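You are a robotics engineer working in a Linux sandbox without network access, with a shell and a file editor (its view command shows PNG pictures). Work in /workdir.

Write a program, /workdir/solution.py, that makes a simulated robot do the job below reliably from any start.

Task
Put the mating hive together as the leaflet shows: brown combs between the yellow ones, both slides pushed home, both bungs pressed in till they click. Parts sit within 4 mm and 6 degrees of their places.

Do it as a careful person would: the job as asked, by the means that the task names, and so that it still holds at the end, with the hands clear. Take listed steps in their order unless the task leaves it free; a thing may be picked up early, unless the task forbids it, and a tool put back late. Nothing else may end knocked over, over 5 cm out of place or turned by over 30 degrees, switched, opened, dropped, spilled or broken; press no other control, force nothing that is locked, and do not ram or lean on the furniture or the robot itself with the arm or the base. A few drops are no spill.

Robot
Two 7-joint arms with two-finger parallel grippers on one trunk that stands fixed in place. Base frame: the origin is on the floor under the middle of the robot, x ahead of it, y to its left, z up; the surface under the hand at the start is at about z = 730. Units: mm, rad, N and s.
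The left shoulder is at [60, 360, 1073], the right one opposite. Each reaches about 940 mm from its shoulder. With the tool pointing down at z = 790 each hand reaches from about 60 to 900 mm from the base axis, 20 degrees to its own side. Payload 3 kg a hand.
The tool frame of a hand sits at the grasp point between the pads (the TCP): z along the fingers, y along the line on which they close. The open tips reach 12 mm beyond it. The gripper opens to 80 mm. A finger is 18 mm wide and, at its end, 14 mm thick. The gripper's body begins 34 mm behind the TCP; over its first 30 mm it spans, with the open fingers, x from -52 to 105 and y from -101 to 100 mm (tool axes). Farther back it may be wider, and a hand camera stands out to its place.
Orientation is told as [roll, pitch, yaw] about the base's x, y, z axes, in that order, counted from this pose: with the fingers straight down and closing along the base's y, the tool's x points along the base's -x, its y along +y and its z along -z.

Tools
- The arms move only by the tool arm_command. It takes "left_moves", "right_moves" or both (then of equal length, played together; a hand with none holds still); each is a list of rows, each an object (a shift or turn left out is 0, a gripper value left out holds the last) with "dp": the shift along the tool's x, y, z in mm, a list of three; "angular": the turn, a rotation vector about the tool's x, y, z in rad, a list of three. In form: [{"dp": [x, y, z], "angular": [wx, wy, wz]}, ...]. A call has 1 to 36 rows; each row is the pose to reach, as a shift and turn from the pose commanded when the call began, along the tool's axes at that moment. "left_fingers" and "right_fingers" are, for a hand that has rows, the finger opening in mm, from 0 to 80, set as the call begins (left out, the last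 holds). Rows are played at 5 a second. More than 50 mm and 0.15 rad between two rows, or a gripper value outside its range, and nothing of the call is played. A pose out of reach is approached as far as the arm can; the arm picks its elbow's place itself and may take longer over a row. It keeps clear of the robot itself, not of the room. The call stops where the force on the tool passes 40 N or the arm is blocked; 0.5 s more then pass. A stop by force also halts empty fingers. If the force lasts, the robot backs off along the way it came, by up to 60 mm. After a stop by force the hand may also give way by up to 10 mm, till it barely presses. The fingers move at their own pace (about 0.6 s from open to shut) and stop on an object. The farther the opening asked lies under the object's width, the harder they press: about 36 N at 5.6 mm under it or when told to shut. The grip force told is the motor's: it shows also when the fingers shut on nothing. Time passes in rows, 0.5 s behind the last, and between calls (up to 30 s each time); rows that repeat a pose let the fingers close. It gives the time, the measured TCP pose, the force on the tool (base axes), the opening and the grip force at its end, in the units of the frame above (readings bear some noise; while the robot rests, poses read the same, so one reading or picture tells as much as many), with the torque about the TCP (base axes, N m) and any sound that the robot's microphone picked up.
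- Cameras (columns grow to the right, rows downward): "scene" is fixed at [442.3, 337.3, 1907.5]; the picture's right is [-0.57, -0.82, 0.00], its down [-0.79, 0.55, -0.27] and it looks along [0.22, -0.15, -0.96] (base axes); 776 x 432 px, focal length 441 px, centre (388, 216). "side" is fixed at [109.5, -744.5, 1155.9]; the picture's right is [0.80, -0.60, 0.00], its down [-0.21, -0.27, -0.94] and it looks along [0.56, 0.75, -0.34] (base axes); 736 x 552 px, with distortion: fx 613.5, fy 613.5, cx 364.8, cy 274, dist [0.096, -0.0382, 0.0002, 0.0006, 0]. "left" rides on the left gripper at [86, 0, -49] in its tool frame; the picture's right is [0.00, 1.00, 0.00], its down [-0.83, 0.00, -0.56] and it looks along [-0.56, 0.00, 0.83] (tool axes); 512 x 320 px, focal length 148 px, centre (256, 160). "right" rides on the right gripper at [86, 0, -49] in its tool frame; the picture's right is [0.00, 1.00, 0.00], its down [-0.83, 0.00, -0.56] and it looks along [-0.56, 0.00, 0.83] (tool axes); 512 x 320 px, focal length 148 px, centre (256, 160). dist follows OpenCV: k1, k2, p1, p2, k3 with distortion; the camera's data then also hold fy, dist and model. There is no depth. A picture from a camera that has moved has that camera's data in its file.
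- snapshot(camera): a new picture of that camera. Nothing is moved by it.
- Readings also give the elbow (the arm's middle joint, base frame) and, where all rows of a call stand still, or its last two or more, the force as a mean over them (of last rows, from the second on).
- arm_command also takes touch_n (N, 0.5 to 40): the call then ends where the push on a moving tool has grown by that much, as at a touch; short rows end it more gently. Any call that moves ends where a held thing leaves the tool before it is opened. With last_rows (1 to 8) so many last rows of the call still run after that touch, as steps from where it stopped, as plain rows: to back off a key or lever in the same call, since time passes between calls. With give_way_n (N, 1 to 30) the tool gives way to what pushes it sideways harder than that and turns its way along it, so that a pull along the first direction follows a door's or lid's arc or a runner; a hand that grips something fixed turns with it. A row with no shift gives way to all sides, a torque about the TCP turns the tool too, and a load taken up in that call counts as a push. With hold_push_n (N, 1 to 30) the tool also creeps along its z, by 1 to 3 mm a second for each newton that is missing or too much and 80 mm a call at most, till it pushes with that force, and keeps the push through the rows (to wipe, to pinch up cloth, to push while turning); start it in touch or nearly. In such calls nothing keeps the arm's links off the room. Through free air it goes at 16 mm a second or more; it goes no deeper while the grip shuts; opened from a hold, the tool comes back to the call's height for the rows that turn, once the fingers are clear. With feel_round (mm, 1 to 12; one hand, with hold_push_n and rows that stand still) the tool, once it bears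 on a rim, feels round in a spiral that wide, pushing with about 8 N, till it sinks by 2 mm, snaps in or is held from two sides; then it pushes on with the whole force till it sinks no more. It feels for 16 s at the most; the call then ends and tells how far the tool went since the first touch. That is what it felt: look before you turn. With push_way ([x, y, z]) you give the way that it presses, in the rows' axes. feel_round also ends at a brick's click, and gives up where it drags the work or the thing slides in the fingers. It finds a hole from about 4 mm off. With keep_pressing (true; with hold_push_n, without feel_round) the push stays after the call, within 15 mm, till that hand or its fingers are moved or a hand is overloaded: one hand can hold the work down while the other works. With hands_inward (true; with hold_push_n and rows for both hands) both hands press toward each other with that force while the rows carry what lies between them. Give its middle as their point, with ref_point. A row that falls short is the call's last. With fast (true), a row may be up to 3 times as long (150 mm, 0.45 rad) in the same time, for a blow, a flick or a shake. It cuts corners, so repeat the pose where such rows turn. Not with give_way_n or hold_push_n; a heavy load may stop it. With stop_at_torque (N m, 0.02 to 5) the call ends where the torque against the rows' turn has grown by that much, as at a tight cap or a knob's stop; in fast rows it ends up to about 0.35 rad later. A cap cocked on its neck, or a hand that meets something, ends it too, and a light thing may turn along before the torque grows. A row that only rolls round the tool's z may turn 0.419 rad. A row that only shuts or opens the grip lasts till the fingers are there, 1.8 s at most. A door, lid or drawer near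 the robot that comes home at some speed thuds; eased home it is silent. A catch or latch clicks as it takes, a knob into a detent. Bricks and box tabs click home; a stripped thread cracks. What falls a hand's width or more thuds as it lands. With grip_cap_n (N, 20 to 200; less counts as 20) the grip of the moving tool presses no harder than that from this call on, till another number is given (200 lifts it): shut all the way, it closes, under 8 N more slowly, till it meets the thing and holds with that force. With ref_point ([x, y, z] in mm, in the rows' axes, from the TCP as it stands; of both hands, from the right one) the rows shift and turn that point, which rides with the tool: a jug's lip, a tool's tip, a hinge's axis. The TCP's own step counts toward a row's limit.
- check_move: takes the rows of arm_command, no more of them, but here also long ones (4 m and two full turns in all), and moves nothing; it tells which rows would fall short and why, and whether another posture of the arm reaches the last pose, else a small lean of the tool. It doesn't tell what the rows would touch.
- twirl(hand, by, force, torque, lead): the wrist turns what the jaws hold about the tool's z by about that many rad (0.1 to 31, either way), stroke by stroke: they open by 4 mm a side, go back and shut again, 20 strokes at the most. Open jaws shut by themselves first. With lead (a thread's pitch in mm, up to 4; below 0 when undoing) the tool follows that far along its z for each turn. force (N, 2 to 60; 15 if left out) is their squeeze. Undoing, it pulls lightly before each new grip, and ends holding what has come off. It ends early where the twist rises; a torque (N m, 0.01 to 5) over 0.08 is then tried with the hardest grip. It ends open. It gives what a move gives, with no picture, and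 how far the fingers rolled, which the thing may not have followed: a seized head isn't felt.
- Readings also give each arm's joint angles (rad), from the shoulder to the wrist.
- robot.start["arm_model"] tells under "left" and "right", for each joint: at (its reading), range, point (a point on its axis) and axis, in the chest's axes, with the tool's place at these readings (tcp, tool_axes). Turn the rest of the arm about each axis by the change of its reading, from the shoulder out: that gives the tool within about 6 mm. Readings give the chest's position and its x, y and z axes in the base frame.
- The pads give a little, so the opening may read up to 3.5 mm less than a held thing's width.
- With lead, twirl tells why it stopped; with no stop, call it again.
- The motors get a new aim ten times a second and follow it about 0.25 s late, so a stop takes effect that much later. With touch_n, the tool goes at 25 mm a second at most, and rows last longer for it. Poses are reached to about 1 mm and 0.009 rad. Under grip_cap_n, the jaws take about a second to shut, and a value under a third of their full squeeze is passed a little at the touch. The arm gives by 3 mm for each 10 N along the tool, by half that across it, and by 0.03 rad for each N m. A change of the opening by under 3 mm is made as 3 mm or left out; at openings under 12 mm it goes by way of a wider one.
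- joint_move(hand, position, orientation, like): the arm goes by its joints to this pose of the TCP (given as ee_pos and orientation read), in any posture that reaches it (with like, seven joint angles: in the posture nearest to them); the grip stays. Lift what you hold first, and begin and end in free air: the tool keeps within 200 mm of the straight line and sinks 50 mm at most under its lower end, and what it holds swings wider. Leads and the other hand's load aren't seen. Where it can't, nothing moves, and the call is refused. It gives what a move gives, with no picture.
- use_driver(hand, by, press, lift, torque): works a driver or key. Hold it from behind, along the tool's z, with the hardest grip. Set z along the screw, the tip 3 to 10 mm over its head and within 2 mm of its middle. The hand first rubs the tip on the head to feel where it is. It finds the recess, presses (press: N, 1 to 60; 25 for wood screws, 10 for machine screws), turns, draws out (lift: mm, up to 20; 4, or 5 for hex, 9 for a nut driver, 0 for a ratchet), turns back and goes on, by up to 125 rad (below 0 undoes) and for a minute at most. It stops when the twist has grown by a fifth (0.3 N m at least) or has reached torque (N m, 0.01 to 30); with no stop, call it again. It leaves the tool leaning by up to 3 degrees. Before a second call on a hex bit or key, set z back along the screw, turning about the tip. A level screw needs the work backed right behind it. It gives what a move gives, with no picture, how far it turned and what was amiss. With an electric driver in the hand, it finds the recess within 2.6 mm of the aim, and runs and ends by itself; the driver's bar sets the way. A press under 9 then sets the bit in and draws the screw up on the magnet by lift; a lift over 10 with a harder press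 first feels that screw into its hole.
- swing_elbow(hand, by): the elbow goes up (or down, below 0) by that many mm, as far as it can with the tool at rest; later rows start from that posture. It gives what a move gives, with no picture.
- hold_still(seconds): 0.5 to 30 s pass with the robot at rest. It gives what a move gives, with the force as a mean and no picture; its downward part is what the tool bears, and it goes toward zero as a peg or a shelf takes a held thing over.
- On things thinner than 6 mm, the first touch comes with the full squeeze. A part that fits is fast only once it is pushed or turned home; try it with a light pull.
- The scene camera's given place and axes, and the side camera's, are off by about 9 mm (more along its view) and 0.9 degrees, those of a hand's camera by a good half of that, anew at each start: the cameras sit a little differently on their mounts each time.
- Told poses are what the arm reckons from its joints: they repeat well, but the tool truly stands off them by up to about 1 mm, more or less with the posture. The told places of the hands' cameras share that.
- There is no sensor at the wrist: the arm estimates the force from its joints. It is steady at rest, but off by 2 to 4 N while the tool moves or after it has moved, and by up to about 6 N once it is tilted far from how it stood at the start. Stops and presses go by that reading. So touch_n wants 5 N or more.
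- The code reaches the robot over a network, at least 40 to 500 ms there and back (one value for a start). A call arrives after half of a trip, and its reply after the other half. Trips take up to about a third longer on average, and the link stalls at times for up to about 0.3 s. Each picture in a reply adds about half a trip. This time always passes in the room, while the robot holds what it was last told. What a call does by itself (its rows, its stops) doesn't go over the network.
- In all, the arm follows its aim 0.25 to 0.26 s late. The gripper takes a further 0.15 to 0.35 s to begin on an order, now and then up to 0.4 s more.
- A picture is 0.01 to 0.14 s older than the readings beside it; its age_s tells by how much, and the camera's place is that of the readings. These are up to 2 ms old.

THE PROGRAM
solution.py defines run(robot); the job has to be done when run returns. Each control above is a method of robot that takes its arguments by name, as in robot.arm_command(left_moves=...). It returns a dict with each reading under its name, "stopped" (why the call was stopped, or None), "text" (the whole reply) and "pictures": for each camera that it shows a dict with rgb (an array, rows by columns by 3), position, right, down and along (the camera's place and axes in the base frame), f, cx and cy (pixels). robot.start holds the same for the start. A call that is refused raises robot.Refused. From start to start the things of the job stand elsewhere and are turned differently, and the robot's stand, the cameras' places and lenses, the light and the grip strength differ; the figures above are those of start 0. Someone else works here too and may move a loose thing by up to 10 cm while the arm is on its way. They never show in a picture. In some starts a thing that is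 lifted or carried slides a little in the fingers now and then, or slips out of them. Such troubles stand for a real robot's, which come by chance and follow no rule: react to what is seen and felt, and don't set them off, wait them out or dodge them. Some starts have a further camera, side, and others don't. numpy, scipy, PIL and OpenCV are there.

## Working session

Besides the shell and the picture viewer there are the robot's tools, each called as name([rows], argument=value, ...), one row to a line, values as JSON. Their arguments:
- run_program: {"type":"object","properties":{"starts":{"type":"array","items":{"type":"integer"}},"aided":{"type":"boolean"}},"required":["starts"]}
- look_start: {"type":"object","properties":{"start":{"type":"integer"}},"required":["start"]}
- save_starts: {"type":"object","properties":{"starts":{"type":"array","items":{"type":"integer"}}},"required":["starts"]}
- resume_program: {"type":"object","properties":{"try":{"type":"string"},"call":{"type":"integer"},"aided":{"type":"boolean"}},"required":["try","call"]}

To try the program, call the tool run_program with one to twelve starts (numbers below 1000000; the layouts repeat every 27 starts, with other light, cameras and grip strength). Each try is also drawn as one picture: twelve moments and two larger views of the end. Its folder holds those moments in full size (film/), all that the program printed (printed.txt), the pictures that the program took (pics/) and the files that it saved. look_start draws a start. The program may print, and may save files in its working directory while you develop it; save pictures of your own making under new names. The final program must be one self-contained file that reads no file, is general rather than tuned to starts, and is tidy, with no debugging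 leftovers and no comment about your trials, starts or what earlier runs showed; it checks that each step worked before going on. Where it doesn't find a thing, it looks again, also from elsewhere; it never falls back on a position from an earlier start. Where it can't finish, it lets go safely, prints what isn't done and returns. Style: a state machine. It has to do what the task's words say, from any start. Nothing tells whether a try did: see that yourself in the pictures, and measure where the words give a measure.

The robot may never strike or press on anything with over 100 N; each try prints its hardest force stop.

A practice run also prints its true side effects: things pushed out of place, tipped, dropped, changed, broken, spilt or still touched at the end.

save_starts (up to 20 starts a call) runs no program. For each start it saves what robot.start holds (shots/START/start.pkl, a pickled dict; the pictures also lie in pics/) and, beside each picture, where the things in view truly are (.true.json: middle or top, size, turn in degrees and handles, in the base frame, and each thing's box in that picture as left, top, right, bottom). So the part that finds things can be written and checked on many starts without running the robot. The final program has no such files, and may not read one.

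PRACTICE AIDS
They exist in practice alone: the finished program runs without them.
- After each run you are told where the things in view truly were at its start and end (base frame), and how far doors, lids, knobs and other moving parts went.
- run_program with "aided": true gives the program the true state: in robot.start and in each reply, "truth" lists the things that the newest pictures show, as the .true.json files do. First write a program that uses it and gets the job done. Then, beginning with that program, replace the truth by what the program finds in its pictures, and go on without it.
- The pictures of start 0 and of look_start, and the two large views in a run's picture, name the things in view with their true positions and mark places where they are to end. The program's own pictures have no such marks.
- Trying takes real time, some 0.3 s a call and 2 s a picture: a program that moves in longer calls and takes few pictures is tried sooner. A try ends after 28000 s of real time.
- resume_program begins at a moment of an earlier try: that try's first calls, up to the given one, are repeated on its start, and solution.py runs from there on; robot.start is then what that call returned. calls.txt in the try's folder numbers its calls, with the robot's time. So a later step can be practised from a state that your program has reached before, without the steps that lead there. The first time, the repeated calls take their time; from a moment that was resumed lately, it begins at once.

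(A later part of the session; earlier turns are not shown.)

```bash
cd /workdir && cat src/a_geom.py src/b_model.py
```

```text
"""Assembles the mating hive in the order of its leaflet.

Every part has a small polyhedral model.  The parts are found by colour in the
cameras' pictures, measured by fitting the models' edges, gripped in a way that
is both within reach and clear of the neighbours, guided in under the eyes of
both hand cameras, and measured again where they sit.  Units: mm, N, degrees.
"""
import itertools
from collections import Counter, namedtuple
from dataclasses import dataclass, replace
from enum import Enum, auto
from functools import cached_property, lru_cache, partial

import cv2
import numpy as np
from scipy.ndimage import gaussian_filter
from scipy.sparse import csr_matrix
from scipy.sparse.csgraph import dijkstra
from scipy.spatial import ConvexHull
from scipy.spatial.transform import Rotation

HANDS = ("left", "right")
TABLE = 730.0
UP = np.array([0.0, 0.0, 1.0])


# ------------------------------------------------------------------ geometry

def shift(x=0.0, y=0.0, z=0.0):
    T = np.eye(4)
    T[:3, 3] = x, y, z
    return T


def turn(axis, degrees):
    T = np.eye(4)
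    i, j = {"x": (1, 2), "y": (2, 0), "z": (0, 1)}[axis]
    T[i, i] = T[j, j] = np.cos(np.radians(degrees))
    T[j, i] = np.sin(np.radians(degrees))
    T[i, j] = -T[j, i]
    return T


def frame(position, axes):
    T = shift(*position)
    T[:3, :3] = Rotation.from_matrix(axes).as_matrix()
    return T


def twist(step):
    """The pose for a shift step[:3] and a rotation vector step[3:] (rad)."""
    T = shift(*step[:3])
    T[:3, :3] = Rotation.from_rotvec(step[3:]).as_matrix()
    return T


def untwist(T):
    return np.r_[T[:3, 3], Rotation.from_matrix(T[:3, :3]).as_rotvec()]


def inverse(T):
    return np.linalg.inv(T)


def apply(T, points):
    return np.asarray(points, float) @ T[:3, :3].T + T[:3, 3]


def unit(v):
    v = np.asarray(v, float)
    return v / np.maximum(np.linalg.norm(v, axis=-1, keepdims=True), 1e-9)


def on_table(x, y, yaw):
    return shift(x, y, TABLE) @ turn("z", yaw)


def yaw_of(T):
    return np.degrees(np.arctan2(T[1, 0], T[0, 0]))


def lean_of(T):
    return np.degrees(np.arccos(np.clip(T[2, 2], -1, 1)))


def stands_on_bench(T):
    return lean_of(T) < 5 and abs(T[2, 3] - TABLE) < 2.5


def wrap(degrees):
    return (degrees + 180) % 360 - 180


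def apart(A, B):
    """Distance and angle between two poses."""
    cosine = (np.trace(A[:3, :3].T @ B[:3, :3]) - 1) / 2
    return np.linalg.norm(A[:3, 3] - B[:3, 3]), np.degrees(np.arccos(np.clip(cosine, -1, 1)))


def between(A, B, share):
    """The pose that share of the way from A to B."""
    turned = A @ twist(np.r_[0, 0, 0, untwist(inverse(A) @ B)[3:] * share])
    return frame(A[:3, 3] + (B[:3, 3] - A[:3, 3]) * share, turned[:3, :3])


def box(colour, x, y, z):
    return colour, np.array(list(itertools.product(x, y, z)), float)


def prism(colour, axis, span, outline):
    """A convex outline drawn out along one axis."""
    return colour, np.array([np.insert(np.array(p, float), axis, s) for s in span for p in outline])


def disc(colour, x, y, radius, z, sides=20):
    a = np.arange(sides) * 2 * np.pi / sides
    return prism(colour, 2, z, np.c_[x + radius * np.cos(a), y + radius * np.sin(a)])


def mirrored(axis, *solids):
    flip = np.where(np.arange(3) == axis, -1, 1)
    return list(solids) + [(colour, corners * flip) for colour, corners in solids]


class Shape:
    """A union of convex solids, each of one colour, with points along its edges and on its faces."""

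    def __init__(self, solids, spacing=3.0):
        self.solids = [corners for _, corners in solids]
        self.corners = np.vstack(self.solids)
        self.low, self.high = self.corners.min(0), self.corners.max(0)
        self.middle, self.radius = (self.low + self.high) / 2, np.linalg.norm(self.high - self.low) / 2
        self.colours = np.array([COLOURS.index(colour) for colour, _ in solids])
        faces, edges, skin, first = [], [], [], 0
        for _, corners in solids:
            planes = []
            for plane in ConvexHull(corners).equations:
                if all(plane[:3] @ known[:3] < 0.99999 for known in planes):
                    planes.append(plane)
            planes = np.array(planes)
            touch = abs(corners @ planes[:, :3].T + planes[:, 3]) < 0.02
            for i, j in itertools.combinations(range(len(corners)), 2):
                shared = np.flatnonzero(touch[i] & touch[j])
                if len(shared) >= 2:
                    count = max(1, int(np.linalg.norm(corners[i] - corners[j]) / spacing))
                    edges += [(first + i, first + j, (k + 0.5) / count, *planes[shared[:2], :3].ravel())
                              for k in range(count)]
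            skin += [self._face_points(corners[touch[:, k]], planes, k, len(faces)) for k in range(len(planes))]
            faces.append(planes)
            first += len(corners)
        self.planes = np.vstack(faces)
        self.starts = np.cumsum([0] + [len(planes) for planes in faces[:-1]])
        self.owner = np.repeat(np.arange(len(faces)), [len(planes) for planes in faces])
        edges = np.array(edges)
        a, b = self.corners[edges[:, 0].astype(int)], self.corners[edges[:, 1].astype(int)]
        points = a + (b - a) * edges[:, 2:3]
        sides = edges[:, 3:].reshape(-1, 2, 3)
        bare = (self.distance(points + 0.3 * unit(sides.sum(1))) > 0.02)
        self.edge_source = edges[bare, :3]
        self.edge_points, self.edge_ways, self.edge_sides = points[bare], unit(b - a)[bare], sides[bare]
        self.edge_lots = (np.arange(bare.sum()) * 0.618034) % 1
        self.spacing = spacing
        skin = np.vstack(skin)
        skin = skin[self.distance(skin[:, :3] + 0.5 * skin[:, 3:6]) > 0.1]
        self.skin, self.skin_normals = skin[:, :3], skin[:, 3:6]
        self.skin_colours = self.colours[skin[:, 6].astype(int)]
        self.shell = np.vstack([self.corners, self.edge_points[self.edge_lots < 0.4], self.skin[::3]])

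    @staticmethod
    def _face_points(corners, planes, k, solid, pitch=7.0):
        normal, middle = planes[k, :3], corners.mean(0)
        u = unit(np.cross(normal, np.eye(3)[np.argmin(abs(normal))]))
        v = np.cross(normal, u)
        grid = []
        for way in (u, v):
            reach = (corners - middle) @ way
            count = max(1, round(np.ptp(reach) / pitch))
            grid.append(reach.min() + (np.arange(count) + 0.5) / count * np.ptp(reach))
        points = np.array([middle + a * u + b * v for a in grid[0] for b in grid[1]])
        points = points[(points @ planes[:, :3].T + planes[:, 3]).max(1) < 0.05]
        return np.c_[points, np.tile(np.r_[normal, solid], (len(points), 1))]

    def distance(self, points):
        """Signed distance of points from the shape; never more than the true one."""
        heights = points @ self.planes[:, :3].T + self.planes[:, 3]
        return np.maximum.reduceat(heights, self.starts, axis=1).min(1)

    def cast(self, origin, ways):
        """For rays from one origin: the range to the first hit (inf for none) and the face hit."""
        ways = np.where(abs(ways) < 1e-9, 1e-9, ways)
        near, far = (self.low - origin) / ways, (self.high - origin) / ways
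        leave = np.maximum(near, far).min(1)
        rays = np.flatnonzero((np.minimum(near, far).max(1) <= leave) & (leave > 0))
        reach, face = np.full(len(ways), np.inf), np.zeros(len(ways), int)
        if len(rays):
            slope = (ways[rays] @ self.planes[:, :3].T).astype(np.float32)
            slope[slope == 0] = 1e-9
            t = -(self.planes[:, :3] @ origin + self.planes[:, 3]).astype(np.float32) / slope
            entries = np.where(slope < 0, t, -np.inf)
            enter = np.maximum.reduceat(entries, self.starts, axis=1)
            leave = np.minimum.reduceat(np.where(slope > 0, t, np.inf), self.starts, axis=1)
            enter[(enter > leave) | (enter <= 0)] = np.inf
            solid = enter.argmin(1)
            reach[rays] = enter[np.arange(len(rays)), solid]
            face[rays] = np.where(self.owner == solid[:, None], entries, -np.inf).argmax(1)
        return reach, face


# -------------------------------------------------------------------- models

# Each paint against the bench, in logarithms: brightness, red less green, blue less green; then their spreads.
PAINTS = {"table": ((-0.03, -0.02, -0.03), (0.32, 0.07, 0.10)), "blue": ((0.30, -0.59, 0.50), (0.50, 0.10, 0.10)),
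          "red": ((-0.05, 0.42, 0.14), (0.40, 0.16, 0.12)), "green": ((-0.15, -0.62, 0.00), (0.40, 0.20, 0.13)),
          "white": ((0.70, -0.34, 0.31), (0.35, 0.07, 0.08)), "wood": ((0.60, -0.16, -0.02), (0.22, 0.07, 0.09)),
          "brown": ((-0.20, 0.02, 0.03), (0.50, 0.08, 0.14)), "cork": ((0.15, -0.04, -0.03), (0.20, 0.06, 0.08)),
          "pine": ((0.40, -0.07, 0.00), (0.25, 0.04, 0.07)), "dark": ((-1.00, 0.00, -0.15), (0.50, 0.20, 0.25)),
          "wax": ((-0.45, 0.11, -0.08), (0.45, 0.055, 0.22)), "yellow": ((0.00, -0.14, -0.62), (0.60, 0.08, 0.25))}
COLOURS = list(PAINTS) + ["metal", "any", "robot"]
ROBOT = COLOURS.index("robot")
TO_PAINT = np.array([[1 / 3, 1, 0], [1 / 3, -1, -1], [1 / 3, 0, 1]])
TINTS = np.array([mean for mean, _ in PAINTS.values()] + [[np.nan] * 3] * 3) @ np.linalg.inv(TO_PAINT)
TINTS[[COLOURS.index("brown"), COLOURS.index("cork")]] = np.nan  # Brighter or darker than what is round them, by the light.

# The body's x runs from the entrance to the feeder; the floor slide goes in from its -y side.
NOTCHES = [-103.5 + 35 * k for k in range(5)]
FRAMES = ("comb", "foundation")
PARTS = ("floor", "gate", "grid", "feeder", *FRAMES, "crown", "bung", "roof")
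GROOVE = 61.5
HOLES = (-80.0, 80.0)
RACK_SLOTS = [shift(x, 0, 18) for x in (-80, -40, 0, 40, 80)]
BLOCK_SLOTS = [shift(x, 0, 6) for x in (-25, 25)]


def make_shapes():
    teeth = [(-122, NOTCHES[0] - 9.2)] + [(x + 9.2, x + 25.8) for x in NOTCHES[:-1]] + [(NOTCHES[-1] + 9.2, 54)]
    pegs = [(-97.5, -89.3), (89.3, 97.5)] + [(x + 9.3, x + 30.7) for x in (-80, -40, 0, 40)]
    solids = {
        "body": [box("wood", (-136, 136), (-69, 69), (0, 8)), box("wood", (-171.5, -136), (-49.7, 49.7), (0, 16.5)),
                 box("any", (-122, 122), (-55, 55), (13, 17)), box("dark", (-100, 100), (-69.03, -68), (8, 12.8)),
                 box("dark", (-136.03, -135), (-23, 23), (16.5, 30))]
        + mirrored(0, box("blue", (122, 136), (-69, 69), (8, 125)))
        + mirrored(1, box("blue", (-122, 122), (55, 69), (8, 111)), box("blue", (-122, 122), (62, 69), (111, 125)),
                   box("metal", (-145, -142), (25, 36), (16.5, 69.5)), box("metal", (-142, -136), (31, 36), (16.5, 69.5)),
                   box("wood", (GROOVE - 6, GROOVE - 3), (49, 55), (17, 110)),
                   box("wood", (GROOVE + 3, GROOVE + 6), (49, 55), (17, 110)),
                   *[box("metal", x, (55.6, 62), (111, 117)) for x in teeth]),
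        "floor": [prism("white", 2, (0, 3.5), [(-98.4, 0), (98.4, 0), (98.4, 121.5), (92, 127.5), (-92, 127.5), (-98.4, 121.5)]),
                  box("wood", (-105.5, 105.5), (-7.3, 0), (0.6, 15)), box("wood", (-11.3, 11.3), (-30.7, -7.3), (0.6, 19.3))],
        "gate": [box("red", (-2, 2), (-29.8, 29.8), (0, 74)), box("red", (-23.6, -2), (-7.6, 7.6), (57, 74))],
        "grid": [box("green", (-1.9, 1.9), (-54, 54), (0, 104))],
        "feeder": [box("white", (-21.1, 21.1), (-4, 4), (80, 98.4)), box("any", (-20, 20), (-48, 48), (0, 3))]
        + mirrored(0, box("white", (21.1, 23.1), (-49.1, 49.1), (1.5, 98.4)))
        + mirrored(1, prism("white", 2, (1.5, 98.4), [(-23.1, 49.1), (23.1, 49.1), (21.1, 51.1), (-21.1, 51.1)])),
        "comb": [box("brown", (-8, 8), (-61, 61), (82, 92)), box("brown", (-7.4, 7.4), (-50, 50), (0, 82))],
        "foundation": [box("wood", (-8, 8), (-61, 61), (82, 92)), box("wood", (-7.4, 7.4), (-50, 50), (0, 82))],
        "crown": [box("wood", (-136.3, 136.3), (-69, 69), (1, 7)), box("wood", (-27, 27), (-7.3, 7.3), (7, 26)),
                  box("any", (-110, 110), (-45, 45), (0, 1))] + [disc("dark", x, 0, 13, (2, 7.03)) for x in HOLES],
        "bung": [disc("cork", 0, 0, 16.8, (7.7, 22.4)), disc("cork", 0, 0, 11.5, (0, 7.7))],
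        "roof": [box("wood", (-152, 152), (-8.8, 8.8), (66, 89.3)),
                 prism("blue", 0, (-146, 146), [(-78, 0), (78, 0), (78, 34), (0, 66.5), (-78, 34)])]
        + mirrored(1, prism("red", 0, (-153, 153), [(0, 72), (88.7, 34), (88.7, 30.4), (0, 68.4)])),
        "block": [box("pine", (-44.8, 44.8), (-64.4, 64.4), (1.2, 6)), box("pine", (-22.2, 22.2), (-64.4, 64.4), (6, 25.7)),
                  box("any", (-35, 35), (-55, 55), (0, 1.2))] + mirrored(0, box("pine", (27.8, 44.8), (-64.4, 64.4), (6, 25.7))),
        "rack": [box("pine", (-99.6, 99.6), (-69, 69), (1.8, 6)), box("any", (-90, 90), (-60, 60), (0, 1.8))]
        + mirrored(1, box("pine", (-99.6, 99.6), (55.3, 69), (6, 100)), box("pine", (-99.6, 99.6), (63, 69), (100, 106.5)),
                   *[box("pine", x, (55.6, 62), (100, 106)) for x in pegs]),
        "leaflet": [prism("white", 0, (-210, 210), [(0, 2), (125.5, 271), (128, 270), (2.5, 1)])],
    }
    return {kind: Shape(parts) for kind, parts in solids.items()}


SHAPES = make_shapes()
FINGER = Shape([prism("robot", 0, (-9.5, 9.5), [(0, 12), (13, 12), (0, -9), (15, -9)]),
                prism("robot", 0, (-11, 11), [(3, -9), (15, -9), (12, -34), (28, -34)])], 4)
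PALM = Shape([prism("robot", 1, (-102, 102), [(-20, -34), (20, -34), (31, -75), (-31, -75), (31, -100), (-31, -100)])], 6)
WRIST = Shape([disc("robot", 0, 0, 50, (-290, -95), 10), box("robot", (-52, -20), (-20, 20), (-95, -45)),
               prism("robot", 1, (-16, 16), [(97, -41), (75, -55), (108, -63), (90, -79)]),
               prism("robot", 1, (-7, 7), [(78, -60), (88, -77), (25, -92), (25, -106)]),
               box("robot", (-25, 25), (-90, 90), (-148, -104))], 8)
TOOL_DOWN = turn("y", 180)
CAMERA = frame([86, 0, -49], np.array([[0, 1, 0], [-0.828, 0, -0.561], [-0.561, 0, 0.828]]).T)


def hand_bodies(tool, opening, whole=True):
    """The shapes of a hand with their poses; its own camera has no view of the wrist."""
    fingers = [(FINGER, tool @ turn("z", side) @ shift(0, opening / 2, 0)) for side in (0, 180)]
    return fingers + [(PALM, tool)] + [(WRIST, tool)] * whole


class Thing:
    """A part or a fixture.  Its pose is in the base frame, or in the tool frame of the hand that holds it."""

    def __init__(self, kind, pose, rests=False, host=None):
        self.kind, self.shape, self.pose = kind, SHAPES[kind], pose
        self.rests, self.host, self.hand = rests, host, None
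        self.match = self.weakest = self.seen = self.grain = self.paint = 0.0
        self.false_alarms, self.failed_grips = 0, []

    @property
    def middle(self):
        return apply(self.pose, self.shape.middle)
```

```bash
cd /workdir && cat src/c_fit.py src/d_find.py
```

```text
# -------------------------------------------------------------------- seeing

class View:
    """One picture, its camera, and where the hands were when it was taken."""

    def __init__(self, camera, picture, mounts, tools, openings):
        self.camera, self.mounts, self.tools, self.openings = camera, mounts, tools, openings
        self.rgb = cv2.GaussianBlur(np.asarray(picture["rgb"], np.float32), (0, 0), 0.5)
        self.told = frame(picture["position"], np.array([picture[k] for k in ("right", "down", "along")]).T)
        self.f, self.centre = picture["f"], np.array([picture["cx"], picture["cy"]]) - 0.5
        self.size = np.array(self.rgb.shape[1::-1])

    @property
    def pose(self):
        return self.told @ self.mounts[self.camera]

    def project(self, points):
        """Pixels of base-frame points, and which of them lie in the picture."""
        local = apply(inverse(self.pose), points)
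        pixels = local[..., :2] / np.maximum(local[..., 2:], 1) * self.f + self.centre
        return pixels, (local[..., 2] > 15) & ((pixels > 3) & (pixels < self.size - 4)).all(-1)

    def rays(self, pixels):
        return unit(np.c_[(pixels - self.centre) / self.f, np.ones(len(pixels))] @ self.pose[:3, :3].T)

    def place(self, thing):
        return self.tools[thing.hand] @ thing.pose if thing.hand else thing.pose

    def cast(self, things, pixels):
        """Range, colour and surface normal that the models predict at these pixels."""
        origin, ways = self.pose[:3, 3], self.rays(pixels)
        reach = (TABLE - origin[2]) / np.minimum(ways[:, 2], -1e-6)
        ground = origin + ways * reach[:, None]
        bench = (abs(ground[:, 0] - 900) < 360) & (abs(ground[:, 1]) < 560)
        colour, normal = np.where(bench, COLOURS.index("table"), COLOURS.index("any")), np.tile(UP, (len(ways), 1))
        reach += 10
        bodies = [(thing.shape, self.place(thing)) for thing in things]
        for hand in HANDS:
            bodies += hand_bodies(self.tools[hand], self.openings[hand], hand != self.camera)
        for shape, pose in bodies:
            t, face = shape.cast(apply(inverse(pose), origin), ways @ pose[:3, :3])
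            hit = t < reach
            reach[hit], colour[hit] = t[hit], shape.colours[shape.owner[face[hit]]]
            normal[hit] = shape.planes[face[hit], :3] @ pose[:3, :3].T
        return reach, colour, normal

    @cached_property
    def masks(self):
        """For each pixel: whether no hand hides it, and whether the bench lies behind it."""
        coarse = np.stack(np.meshgrid(*(np.arange(1.5, n, 4) for n in self.size)), -1)
        colour = self.cast([], coarse.reshape(-1, 2))[1].reshape(coarse.shape[:2])
        free = cv2.erode((colour != ROBOT).astype(np.float32), np.ones((3, 3)))
        return [cv2.resize(mask, tuple(self.size), interpolation=cv2.INTER_NEAREST) for mask in (free, free * (colour == 0))]

    @cached_property
    def logs(self):
        """Each pixel's colour against the bench's, in the terms of the paints."""
        logs = np.log(self.rgb + 6) @ TO_PAINT.astype(np.float32)
        bench = cv2.blur(logs, (2, 2))[2::4, 2::4][self.masks[1][2::4, 2::4] > 0]
        typical = np.array([4.2, 0.46, -0.47])
        for width in (0.15, 0.08, 0.05, 0.05):
            weight = np.exp(-0.5 * (((bench - typical) / [6 * width, width, 1.5 * width]) ** 2).sum(1))
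            typical = (weight @ bench + typical) / (weight.sum() + 1)
        return logs - typical.astype(np.float32)

    @cached_property
    def paints(self):
        """For each pixel: how likely each paint is, and last its brightness."""
        odds = [np.exp(-0.5 * (((self.logs - np.float32(mean)) / np.float32(spread)) ** 2).sum(2))
                for mean, spread in PAINTS.values()]
        rivals = sum(odds[:COLOURS.index("brown")]) + 0.01
        return [np.minimum(layer / rivals, 1) for layer in odds] + [self.logs[..., 0].copy()]


def read(image, pixels):
    """Interpolated values of an image at pixels (an array of rows by columns by 2)."""
    return cv2.remap(image, pixels.astype(np.float32), None, cv2.INTER_LINEAR, borderMode=cv2.BORDER_REPLICATE)


def hue_weighted(contrast):
    """Shade changes brightness but hardly the hue, so the hue counts for more."""
    grey = contrast.mean(-1, keepdims=True)
    return grey + 2.5 * (contrast - grey)


class Edges:
    """The model edges of one thing that a view should show, and the picture's edges next to each."""

    def __init__(self, view, thing, things, span):
        self.view, self.thing = view, thing
        shape, pose, eye = thing.shape, view.place(thing), view.pose[:3, 3]
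        points = apply(pose, shape.edge_points)
        pixels, inside = view.project(points)
        along = view.project(apply(pose, shape.edge_points + 0.1 * shape.edge_ways))[0] - pixels
        facing = np.einsum("nkj,nj->nk", shape.edge_sides, apply(inverse(pose), eye) - shape.edge_points) > 0
        sharp = (shape.edge_sides[:, 0] * shape.edge_sides[:, 1]).sum(1) < 0.85
        pitch = np.linalg.norm(along, axis=1) * 10 * shape.spacing
        index = np.flatnonzero(inside & facing.any(1) & (sharp | ~facing.all(1)) & (shape.edge_lots * 3 < pitch))
        across = unit(along[index]) @ np.array([[0, 1], [-1, 0]])
        pixels = pixels[index]
        reach, colour, normal = view.cast(things, np.vstack([pixels - 0.8 * across, pixels + 0.8 * across, pixels]))
        reach, colour, normal = reach.reshape(3, -1), colour.reshape(3, -1), normal.reshape(3, -1, 3)
        depth = np.linalg.norm(points[index] - eye, axis=1)
        differ = (colour[0] != colour[1]) | ((normal[0] * normal[1]).sum(1) < 0.85)
        keep = (reach[2] > depth - 1.0) & (reach[:2].max(0) > depth - 8) & differ & (colour != ROBOT).all(0)
        self.index, self.across, self.pixels = index[keep], across[keep], pixels[keep]
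        self.points, self.colours = shape.edge_points[self.index], colour[:2, keep]
        self.trust = np.where(self.colours[0] != self.colours[1], 1.0, 0.5)
        if len(self.index):
            self._search(span)

    def _search(self, span):
        steps = np.arange(-span - 1.5, span + 1.6, 0.5)
        line = self.pixels[:, None] + steps[:, None] * self.across[:, None]
        along = (self.across @ np.array([[0, -1], [1, 0]]))[:, None]
        profile = sum(read(self.view.rgb, line + k * along) for k in (-1, 0, 1)) / 3
        rise = profile[:, 4:] + profile[:, 3:-1] - profile[:, 1:-3] - profile[:, :-4]
        contrast = hue_weighted(rise / (2 * profile.mean(1, keepdims=True) + 30))
        strength = np.linalg.norm(contrast, axis=2)
        expected = hue_weighted(TINTS[self.colours[1]] - TINTS[self.colours[0]])
        known = np.nan_to_num(np.linalg.norm(expected, axis=1)) > 0.2
        agree = np.einsum("nsc,nc->ns", unit(contrast), unit(np.nan_to_num(expected)))
        merit = strength / (strength + 0.15) * np.where(known[:, None], np.clip(0.55 + agree, 0.08, 1), 0.8)
        before, here, after = strength[:, :-2], strength[:, 1:-1], strength[:, 2:]
        merit = np.where((here > before) & (here >= after) & (here > 0.04), merit[:, 1:-1], 0)
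        place = steps[3:-3] + 0.25 * np.clip((before - after) / np.minimum(before - 2 * here + after, -1e-9), -1, 1)
        best = np.argsort(-merit, axis=1)[:, :5]
        self.merits, self.offsets = np.take_along_axis(merit, best, 1), np.take_along_axis(place, best, 1)

    def pull(self, blur):
        """How far each model edge should move across itself (px), how sure that is, and its slopes."""
        view, thing = self.view, self.thing
        to_camera = inverse(view.pose) @ view.place(thing)
        local = apply(to_camera, self.points)
        pixels = local[:, :2] / local[:, 2:] * view.f + view.centre
        misses = self.offsets - ((pixels - self.pixels) * self.across).sum(1, keepdims=True)
        odds = self.merits ** 2 * np.exp(-0.5 * (misses / blur) ** 2)
        total = odds.sum(1)
        miss = (odds * misses).sum(1) / (total + 1e-12)
        slope = np.c_[self.across, -(self.across * local[:, :2]).sum(1) / local[:, 2]] * view.f / local[:, 2:]
        own = slope @ to_camera[:3, :3]
        by_pose = np.c_[own, np.cross(self.points - thing.shape.middle, own)]
        return miss, self.trust * total / (total + 0.12), by_pose, -np.c_[slope, np.cross(local, slope)]


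def stiffness(pose, shift_spread, turn_spread):
    """A prior on a pose, in its own axes, from spreads (mm, degrees) along and about the outer axes."""
    axes = np.kron(np.eye(2), pose[:3, :3])
    spread = np.r_[np.broadcast_to(shift_spread, 3), np.radians(np.broadcast_to(turn_spread, 3))]
    return axes.T @ np.diag(spread ** -2.0) @ axes


def fit(priors, views, things, spans=(6, 3, 2), cameras=()):
    """Moves the things in priors (thing: stiffness), and the named cameras' mounts, onto the pictures' edges."""
    loose = list(priors)
    centres = [shift(*thing.shape.middle) for thing in loose]
    anchors = [inverse(thing.pose @ centre) for thing, centre in zip(loose, centres)]
    slot = {key: slice(6 * k, 6 * k + 6) for k, key in enumerate(loose + list(cameras))}
    mounts = views[0].mounts
    for span in spans:
        groups = [Edges(view, thing, things, span) for view in views for thing in loose]
        groups = [group for group in groups if len(group.index)]
        for blur in np.geomspace(span / 2, max(span / 5, 0.6), 6):
            A, b = np.zeros((6 * len(slot), 6 * len(slot))), np.zeros(6 * len(slot))
            for thing, anchor, centre in zip(loose, anchors, centres):
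                A[slot[thing], slot[thing]] = priors[thing]
                b[slot[thing]] = -priors[thing] @ untwist(anchor @ thing.pose @ centre)
            for camera in cameras:
                A[slot[camera], slot[camera]] = stiffness(np.eye(4), 5, 0.6)
                b[slot[camera]] = -A[slot[camera], slot[camera]] @ untwist(mounts[camera])
            for group in groups:
                miss, weight, slopes, by_camera = group.pull(blur)
                where = np.r_[slot[group.thing]]
                if group.view.camera in cameras:
                    slopes, where = np.c_[slopes, by_camera], np.r_[where, slot[group.view.camera]]
                weighted = slopes.T * weight / (2 * blur) ** 2
                A[np.ix_(where, where)] += weighted @ slopes
                b[where] += weighted @ miss
            step = np.linalg.solve(A, b)
            for thing, centre in zip(loose, centres):
                thing.pose = thing.pose @ centre @ twist(step[slot[thing]]) @ inverse(centre)
            for camera in cameras:
                mounts[camera] = mounts[camera] @ twist(step[slot[camera]])
    for thing in loose:
        grade(thing, [group for group in groups if group.thing is thing])


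def grade(thing, groups):
    """Notes how many of a thing's edges should show, what share of them does, that share for the worst direction,
    and how many millimetres a pixel covers there."""
    expected, met = np.zeros((2, 3, 3))
    sharpness = 1e-6
    for group in groups:
        _, weight, slopes, _ = group.pull(0.8)
        ways = unit(slopes[:, :3])
        expected += ways.T * group.trust @ ways
        met += ways.T * weight @ ways
        sharpness += weight @ (slopes[:, :3] ** 2).sum(1)
    thing.seen = np.trace(expected)
    thing.match = np.trace(met) / max(thing.seen, 8)
    thing.grain = np.sqrt(np.trace(met) / sharpness)
    thing.weakest = np.linalg.eigvals(np.linalg.solve(expected + 6 * np.eye(3), met + 3 * np.eye(3))).real.min()


# ------------------------------------------------------------------- finding

CELL = 4.0
MAP_X, MAP_Y = np.arange(440, 1240, CELL), np.arange(-800, 800, CELL)
TELLING = [COLOURS.index(name) for name in ("blue", "red", "green", "white", "wood", "brown")]
# The paints by which each kind is found, the main one first.
LOOKS = {"body": ("blue",), "roof": ("red", "blue", "wood"), "gate": ("red",), "grid": ("green",), "floor": ("white", "wood"),
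         "feeder": ("white",), "leaflet": ("white",), "crown": ("wood",), "foundation": ("wood", "yellow"),
         "comb": ("brown", "wax"), "bung": ("cork",)}
HALF_TURN = turn("z", 180)
GATE_RESTS = (90.0, -69.0)


def resting(kind, attitude, height=0.0):
    """The pose of a part in that attitude, its middle over the origin and its lowest corner at that height."""
    shape = SHAPES[kind]
    pose = attitude @ shift(*-shape.middle)
    return shift(z=height - apply(pose, shape.corners)[:, 2].min()) @ pose


def about(point, rotation):
    return shift(*point) @ rotation @ shift(*-np.asarray(point, float))


def loose(thing):
    """The prior for a thing that may have shifted on what it stands on."""
    if thing.rests:
        return stiffness(thing.pose, (10, 10, 0.05), (0.03, 0.03, 5))
    if thing.host:
        return stiffness(thing.pose, (2, 2, 1), 1.5)
    return stiffness(thing.pose, (8, 8, 4), 8)


def paint_match(thing, views, things):
    """The share of a thing's visible faces that show their paint, each paint counting alike."""
    shape, tally = thing.shape, np.zeros((len(COLOURS), 2))
    for view in views:
        pose, eye = view.place(thing), view.pose[:3, 3]
        points, normals = apply(pose, shape.skin), shape.skin_normals @ pose[:3, :3].T
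        pixels, inside = view.project(points)
        inside &= (normals * unit(eye - points)).sum(1) > 0.25
        inside &= np.isin(shape.skin_colours, TELLING) & (
            (shape.skin_colours != COLOURS.index("wood")) | (normals[:, 2] > 0.5))
        index = np.flatnonzero(inside)
        index = index[view.cast(things, pixels[index])[0] > np.linalg.norm(points[index] - eye, axis=1) - 1]
        for colour in np.unique(shape.skin_colours[index]):
            mine = pixels[index[shape.skin_colours[index] == colour]]
            tally[colour] += read(view.paints[colour], mine[None]).sum(), len(mine)
    weight = np.minimum(tally[:, 1], 10)
    return float((weight @ (tally[:, 0] / np.maximum(tally[:, 1], 1)) + 0.5) / (weight.sum() + 1))


def credit(thing):
    """How well the pictures bear a fitted thing out."""
    return (thing.match + thing.weakest) * thing.paint ** 0.5 * thing.seen ** 0.15 * (1 + 0.1 * thing.rests) if thing else 0


def nearest_views(views, thing, count):
    """The views that show the thing from nearest."""
    def remoteness(view):
        middle = apply(view.place(thing), thing.shape.middle)
        return np.linalg.norm(view.pose[:3, 3] - middle) / view.f + 10 * (not view.project(middle)[1])

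    return sorted(views, key=remoteness)[:count]


class Finder:
    """Searches the bench for things, leaving out what the things already known account for."""

    def __init__(self, views, known=()):
        self.views, self.known, self.layers = views, [], {}
        self.open = [view.masks[0].copy() for view in views]
        for thing in known:
            self.account_for(thing)

    def account_for(self, thing):
        self.known.append(thing)
        self.layers = {}
        for view, mask in zip(self.views, self.open):
            for corners in thing.shape.solids:
                points = apply(view.place(thing), corners)
                if apply(inverse(view.pose), points)[:, 2].min() > 5:
                    outline = cv2.convexHull(np.clip(view.project(points)[0], -9999, 9999).round().astype(np.int32))
                    cv2.fillConvexPoly(mask, outline, 0)
                    cv2.polylines(mask, [outline], True, 0, 3)

    def _sample(self, channel, height, cell=CELL, fill=1):
        """One channel of every view on a level plane, with gaps up to fill px closed, and how much each view counts."""
        axes = [np.arange(axis[0], axis[-1] + CELL, cell) for axis in (MAP_X, MAP_Y)]
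        grid = np.stack(np.meshgrid(*axes, [TABLE + height], indexing="ij"), -1)[:, :, 0]
        for view, mask in zip(self.views, self.open):
            pixels, inside = view.project(grid)
            way = view.pose[:3, 3] - grid
            steepness = way[..., 2] ** 2 / np.einsum("ijk,ijk->ij", way, way)
            image = cv2.morphologyEx(view.paints[channel], cv2.MORPH_CLOSE, np.ones((fill, fill)))
            yield read(image, pixels), read(mask, pixels) * inside * steepness ** 2

    def _layer(self, colour, height, fill):
        step = 8 if fill == 1 else 16
        key = colour, step * round(height / step), CELL, fill
        if key not in self.layers:
            samples = list(self._sample(*key))
            layer = sum(value * weight for value, weight in samples) / (sum(weight for _, weight in samples) + 0.02)
            self.layers[key] = np.pad(layer.astype(np.float32), 70)
        return self.layers[key]

    @staticmethod
    def _template(shape, rest, colour):
        """Points that should show the paint (weight over zero), and points round them that shouldn't."""
        def topmost(points):
            ways = unit(points - [0, 0, 1e4])
            reach, face = shape.cast(apply(inverse(rest), [0, 0, 1e4]), ways @ rest[:3, :3])
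            return 1e4 + reach * ways[:, 2], np.where(np.isfinite(reach), shape.colours[shape.owner[face]], -1)

        points = apply(rest, shape.skin)
        on_top = (shape.skin_normals @ rest[2, :3] > 0.3) & (topmost(points)[0] < points[:, 2] + 1)
        groups = [(points[on_top & (shape.skin_colours == colour)], 1.0)]
        if COLOURS[colour] != "wood":
            groups.append((points[shape.skin_colours == colour], 1.0))
        template = []
        for inner, weight in groups:
            outer = np.vstack([inner + step for step in ((11, 0, 0), (-11, 0, 0), (0, 11, 0), (0, -11, 0))])
            outer = outer[(topmost(outer)[1] != colour) | (topmost(outer)[0] < outer[:, 2] - 50)]
            for group, sign in ((inner, 1), (outer, -0.8)):
                group = group[np.random.default_rng(0).permutation(len(group))[:60]]
                template += [(*point, sign / len(group) / len(groups)) for point in group]
        return np.array(template)

    def guesses(self, kind, rest, near=None, count=2):
        """The poses, with their scores, at which the thing's main paint shows best."""
        colour = COLOURS.index(LOOKS[kind][0])
        template = self._template(SHAPES[kind], rest, colour)
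        layers = [self._layer(colour, z, 21 if kind == "leaflet" else 1) for z in template[:, 2]]
        radius = np.hypot(template[:, 0], template[:, 1]).max()
        yaws = np.linspace(-180, 180, 4 * int(np.clip(radius / 6, 6, 24)), endpoint=False)
        scores = np.zeros((len(yaws), len(MAP_X), len(MAP_Y)), np.float32)
        for score, yaw in zip(scores, yaws):
            cells = np.round(apply(turn("z", yaw), template[:, :3])[:, :2] / CELL).astype(int) + 70
            for (i, j), layer, weight in zip(cells, layers, template[:, 3].astype(np.float32)):
                score += weight * layer[i:i + len(MAP_X), j:j + len(MAP_Y)]
        if near is not None:
            scores[:, np.hypot(MAP_X[:, None] - near[0], MAP_Y - near[1]) > near[2]] = -1
        found = []
        for _ in range(count):
            k, i, j = np.unravel_index(scores.argmax(), scores.shape)
            found.append((float(scores[k, i, j]), on_table(MAP_X[i], MAP_Y[j], yaws[k]) @ rest))
            scores[abs(wrap(yaws - yaws[k])) < 40, max(i - 6, 0):i + 7, max(j - 6, 0):j + 7] = -1
        return found

    def discs(self, height, count=6):
        """Where a bung's head at that height shows best: a disc that is brighter than its rim all round."""
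        total, weights = 0, 0
        ways = [(np.cos(a), np.sin(a)) for a in np.arange(12) * np.pi / 6]
        corks = self._sample(COLOURS.index("cork"), height, 2.0)
        for (bright, weight), (cork, _) in zip(self._sample(len(PAINTS), height, 2.0), corks):
            bright = cv2.GaussianBlur(bright, (0, 0), 0.8)
            rim = sum(np.tanh((np.roll(bright, (round(6.5 * c), round(6.5 * s)), (0, 1))
                               - np.roll(bright, (round(10.5 * c), round(10.5 * s)), (0, 1))) / 0.08) for c, s in ways)
            weight = cv2.erode(weight, np.ones((17, 17)))
            total, weights = total + weight * rim / 12 * np.minimum(3 * cv2.blur(cork, (9, 9)), 1), weights + weight
        score = total / (weights + 0.3)
        found = []
        for _ in range(count):
            i, j = np.unravel_index(score.argmax(), score.shape)
            found.append((float(score[i, j]), on_table(MAP_X[0] + 2 * i, MAP_Y[0] + 2 * j, 0)))
            score[max(i - 12, 0):i + 13, max(j - 12, 0):j + 13] = -1
        return found

    def best(self, candidates, spans=(6, 3)):
        """The candidate that holds best once it is fitted, or None if none holds."""
        for thing in candidates:
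            views = nearest_views(self.views, thing, 5)
            fit({thing: loose(thing)}, views, self.known + [thing], spans)
            thing.paint = paint_match(thing, views, self.known + [thing])
        return max((thing for thing in candidates if thing.match > 0.3 and thing.paint + thing.weakest > 0.65),
                   default=None, key=credit)

    def candidates(self, kind, attitude=np.eye(4), height=0.0, near=None, count=2):
        """Things of that kind and attitude, at the places where their paint shows best."""
        guesses = self.guesses(kind, resting(kind, attitude, height), near, count)
        return [Thing(kind, pose, rests=height == 0) for score, pose in guesses if score > max(0.6 * guesses[0][0], 0.08)]

    def find(self, kind, near=None):
        """One thing of that kind that isn't known yet, or None."""
        if kind == "bung":
            spots = [pose for score, pose in self.discs(22.7) if score > 0.5]
            return self.best([Thing(kind, pose, rests=True) for pose in spots
                              if near is None or np.hypot(*(pose[:2, 3] - near[:2])) < near[2]][:3], spans=(3, 2))
        if kind in ("rack", "block"):
            guest, slots = ("foundation", RACK_SLOTS) if kind == "rack" else ("grid", BLOCK_SLOTS)
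            guests = self.candidates(guest, height=slots[0][2, 3], near=near, count=2)
            return self.best([Thing(kind, guest.pose @ inverse(slot), rests=True) for guest in guests for slot in slots],
                             spans=(8, 5, 3))
        if kind == "gate":
            found = [thing for angle in GATE_RESTS for thing in self.candidates(kind, turn("y", angle), near=near)]
            found += [thing for angle in (-45, 45) for thing in self.candidates(kind, turn("y", angle), 0.5, near, 1)]
            found = [Thing(kind, about(thing.middle, turn("z", angle)) @ thing.pose, thing.rests)
                     for thing in found for angle in (0, 90, 180, 270)]
            return self.best(found + self.slotted(kind), spans=(5, 3, 2))
        if kind == "grid":
            return self.best(self.slotted(kind))
        found = self.candidates(kind, near=near, count={"leaflet": 10, "feeder": 3}.get(kind, 2))
        if kind == "body":
            found += [Thing(kind, thing.pose @ HALF_TURN, rests=True) for thing in found]
        return self.best(found, spans=(12, 6, 3) if kind == "leaflet" else (6, 4, 2))

    def slotted(self, kind):
        """Candidates for a thin part that stands in the slotted block."""
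        return [Thing(kind, block.pose @ slot @ flip, host=block) for block in self.known if block.kind == "block"
                for slot in BLOCK_SLOTS for flip in (np.eye(4), HALF_TURN)[:1 + (kind == "gate")]]

    def frames(self, rack):
        """The five frames in the rack: the two palest are the yellow ones."""
        frames = [Thing("foundation", rack.pose @ slot, host=rack) for slot in RACK_SLOTS]
        frames.sort(key=lambda one: paint_match(one, nearest_views(self.views, one, 4), self.known + [one]))
        return [Thing("comb", one.pose, host=rack) for one in frames[:3]] + frames[3:]


def identify(views):
    """All the things that these views of the whole bench show; they also calibrate the hand cameras."""
    large = ("roof", "body", "floor", "crown")
    for kinds in (large, large + ("rack", "block", "grid", "gate", "leaflet", "feeder", "bung", "bung")):
        finder = Finder(views)
        for kind in kinds:
            thing = finder.find(kind)
            if thing:
                for found in (finder.frames(thing) if kind == "rack" else []) + [thing]:
                    finder.account_for(found)
        standing = [thing for thing in finder.known if thing.kind in large + ("feeder", "rack", "block")]
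        fit({thing: loose(thing) for thing in standing}, views, finder.known, (6, 4, 2) if kinds is large else (3, 2), HANDS)
    return finder.known
```

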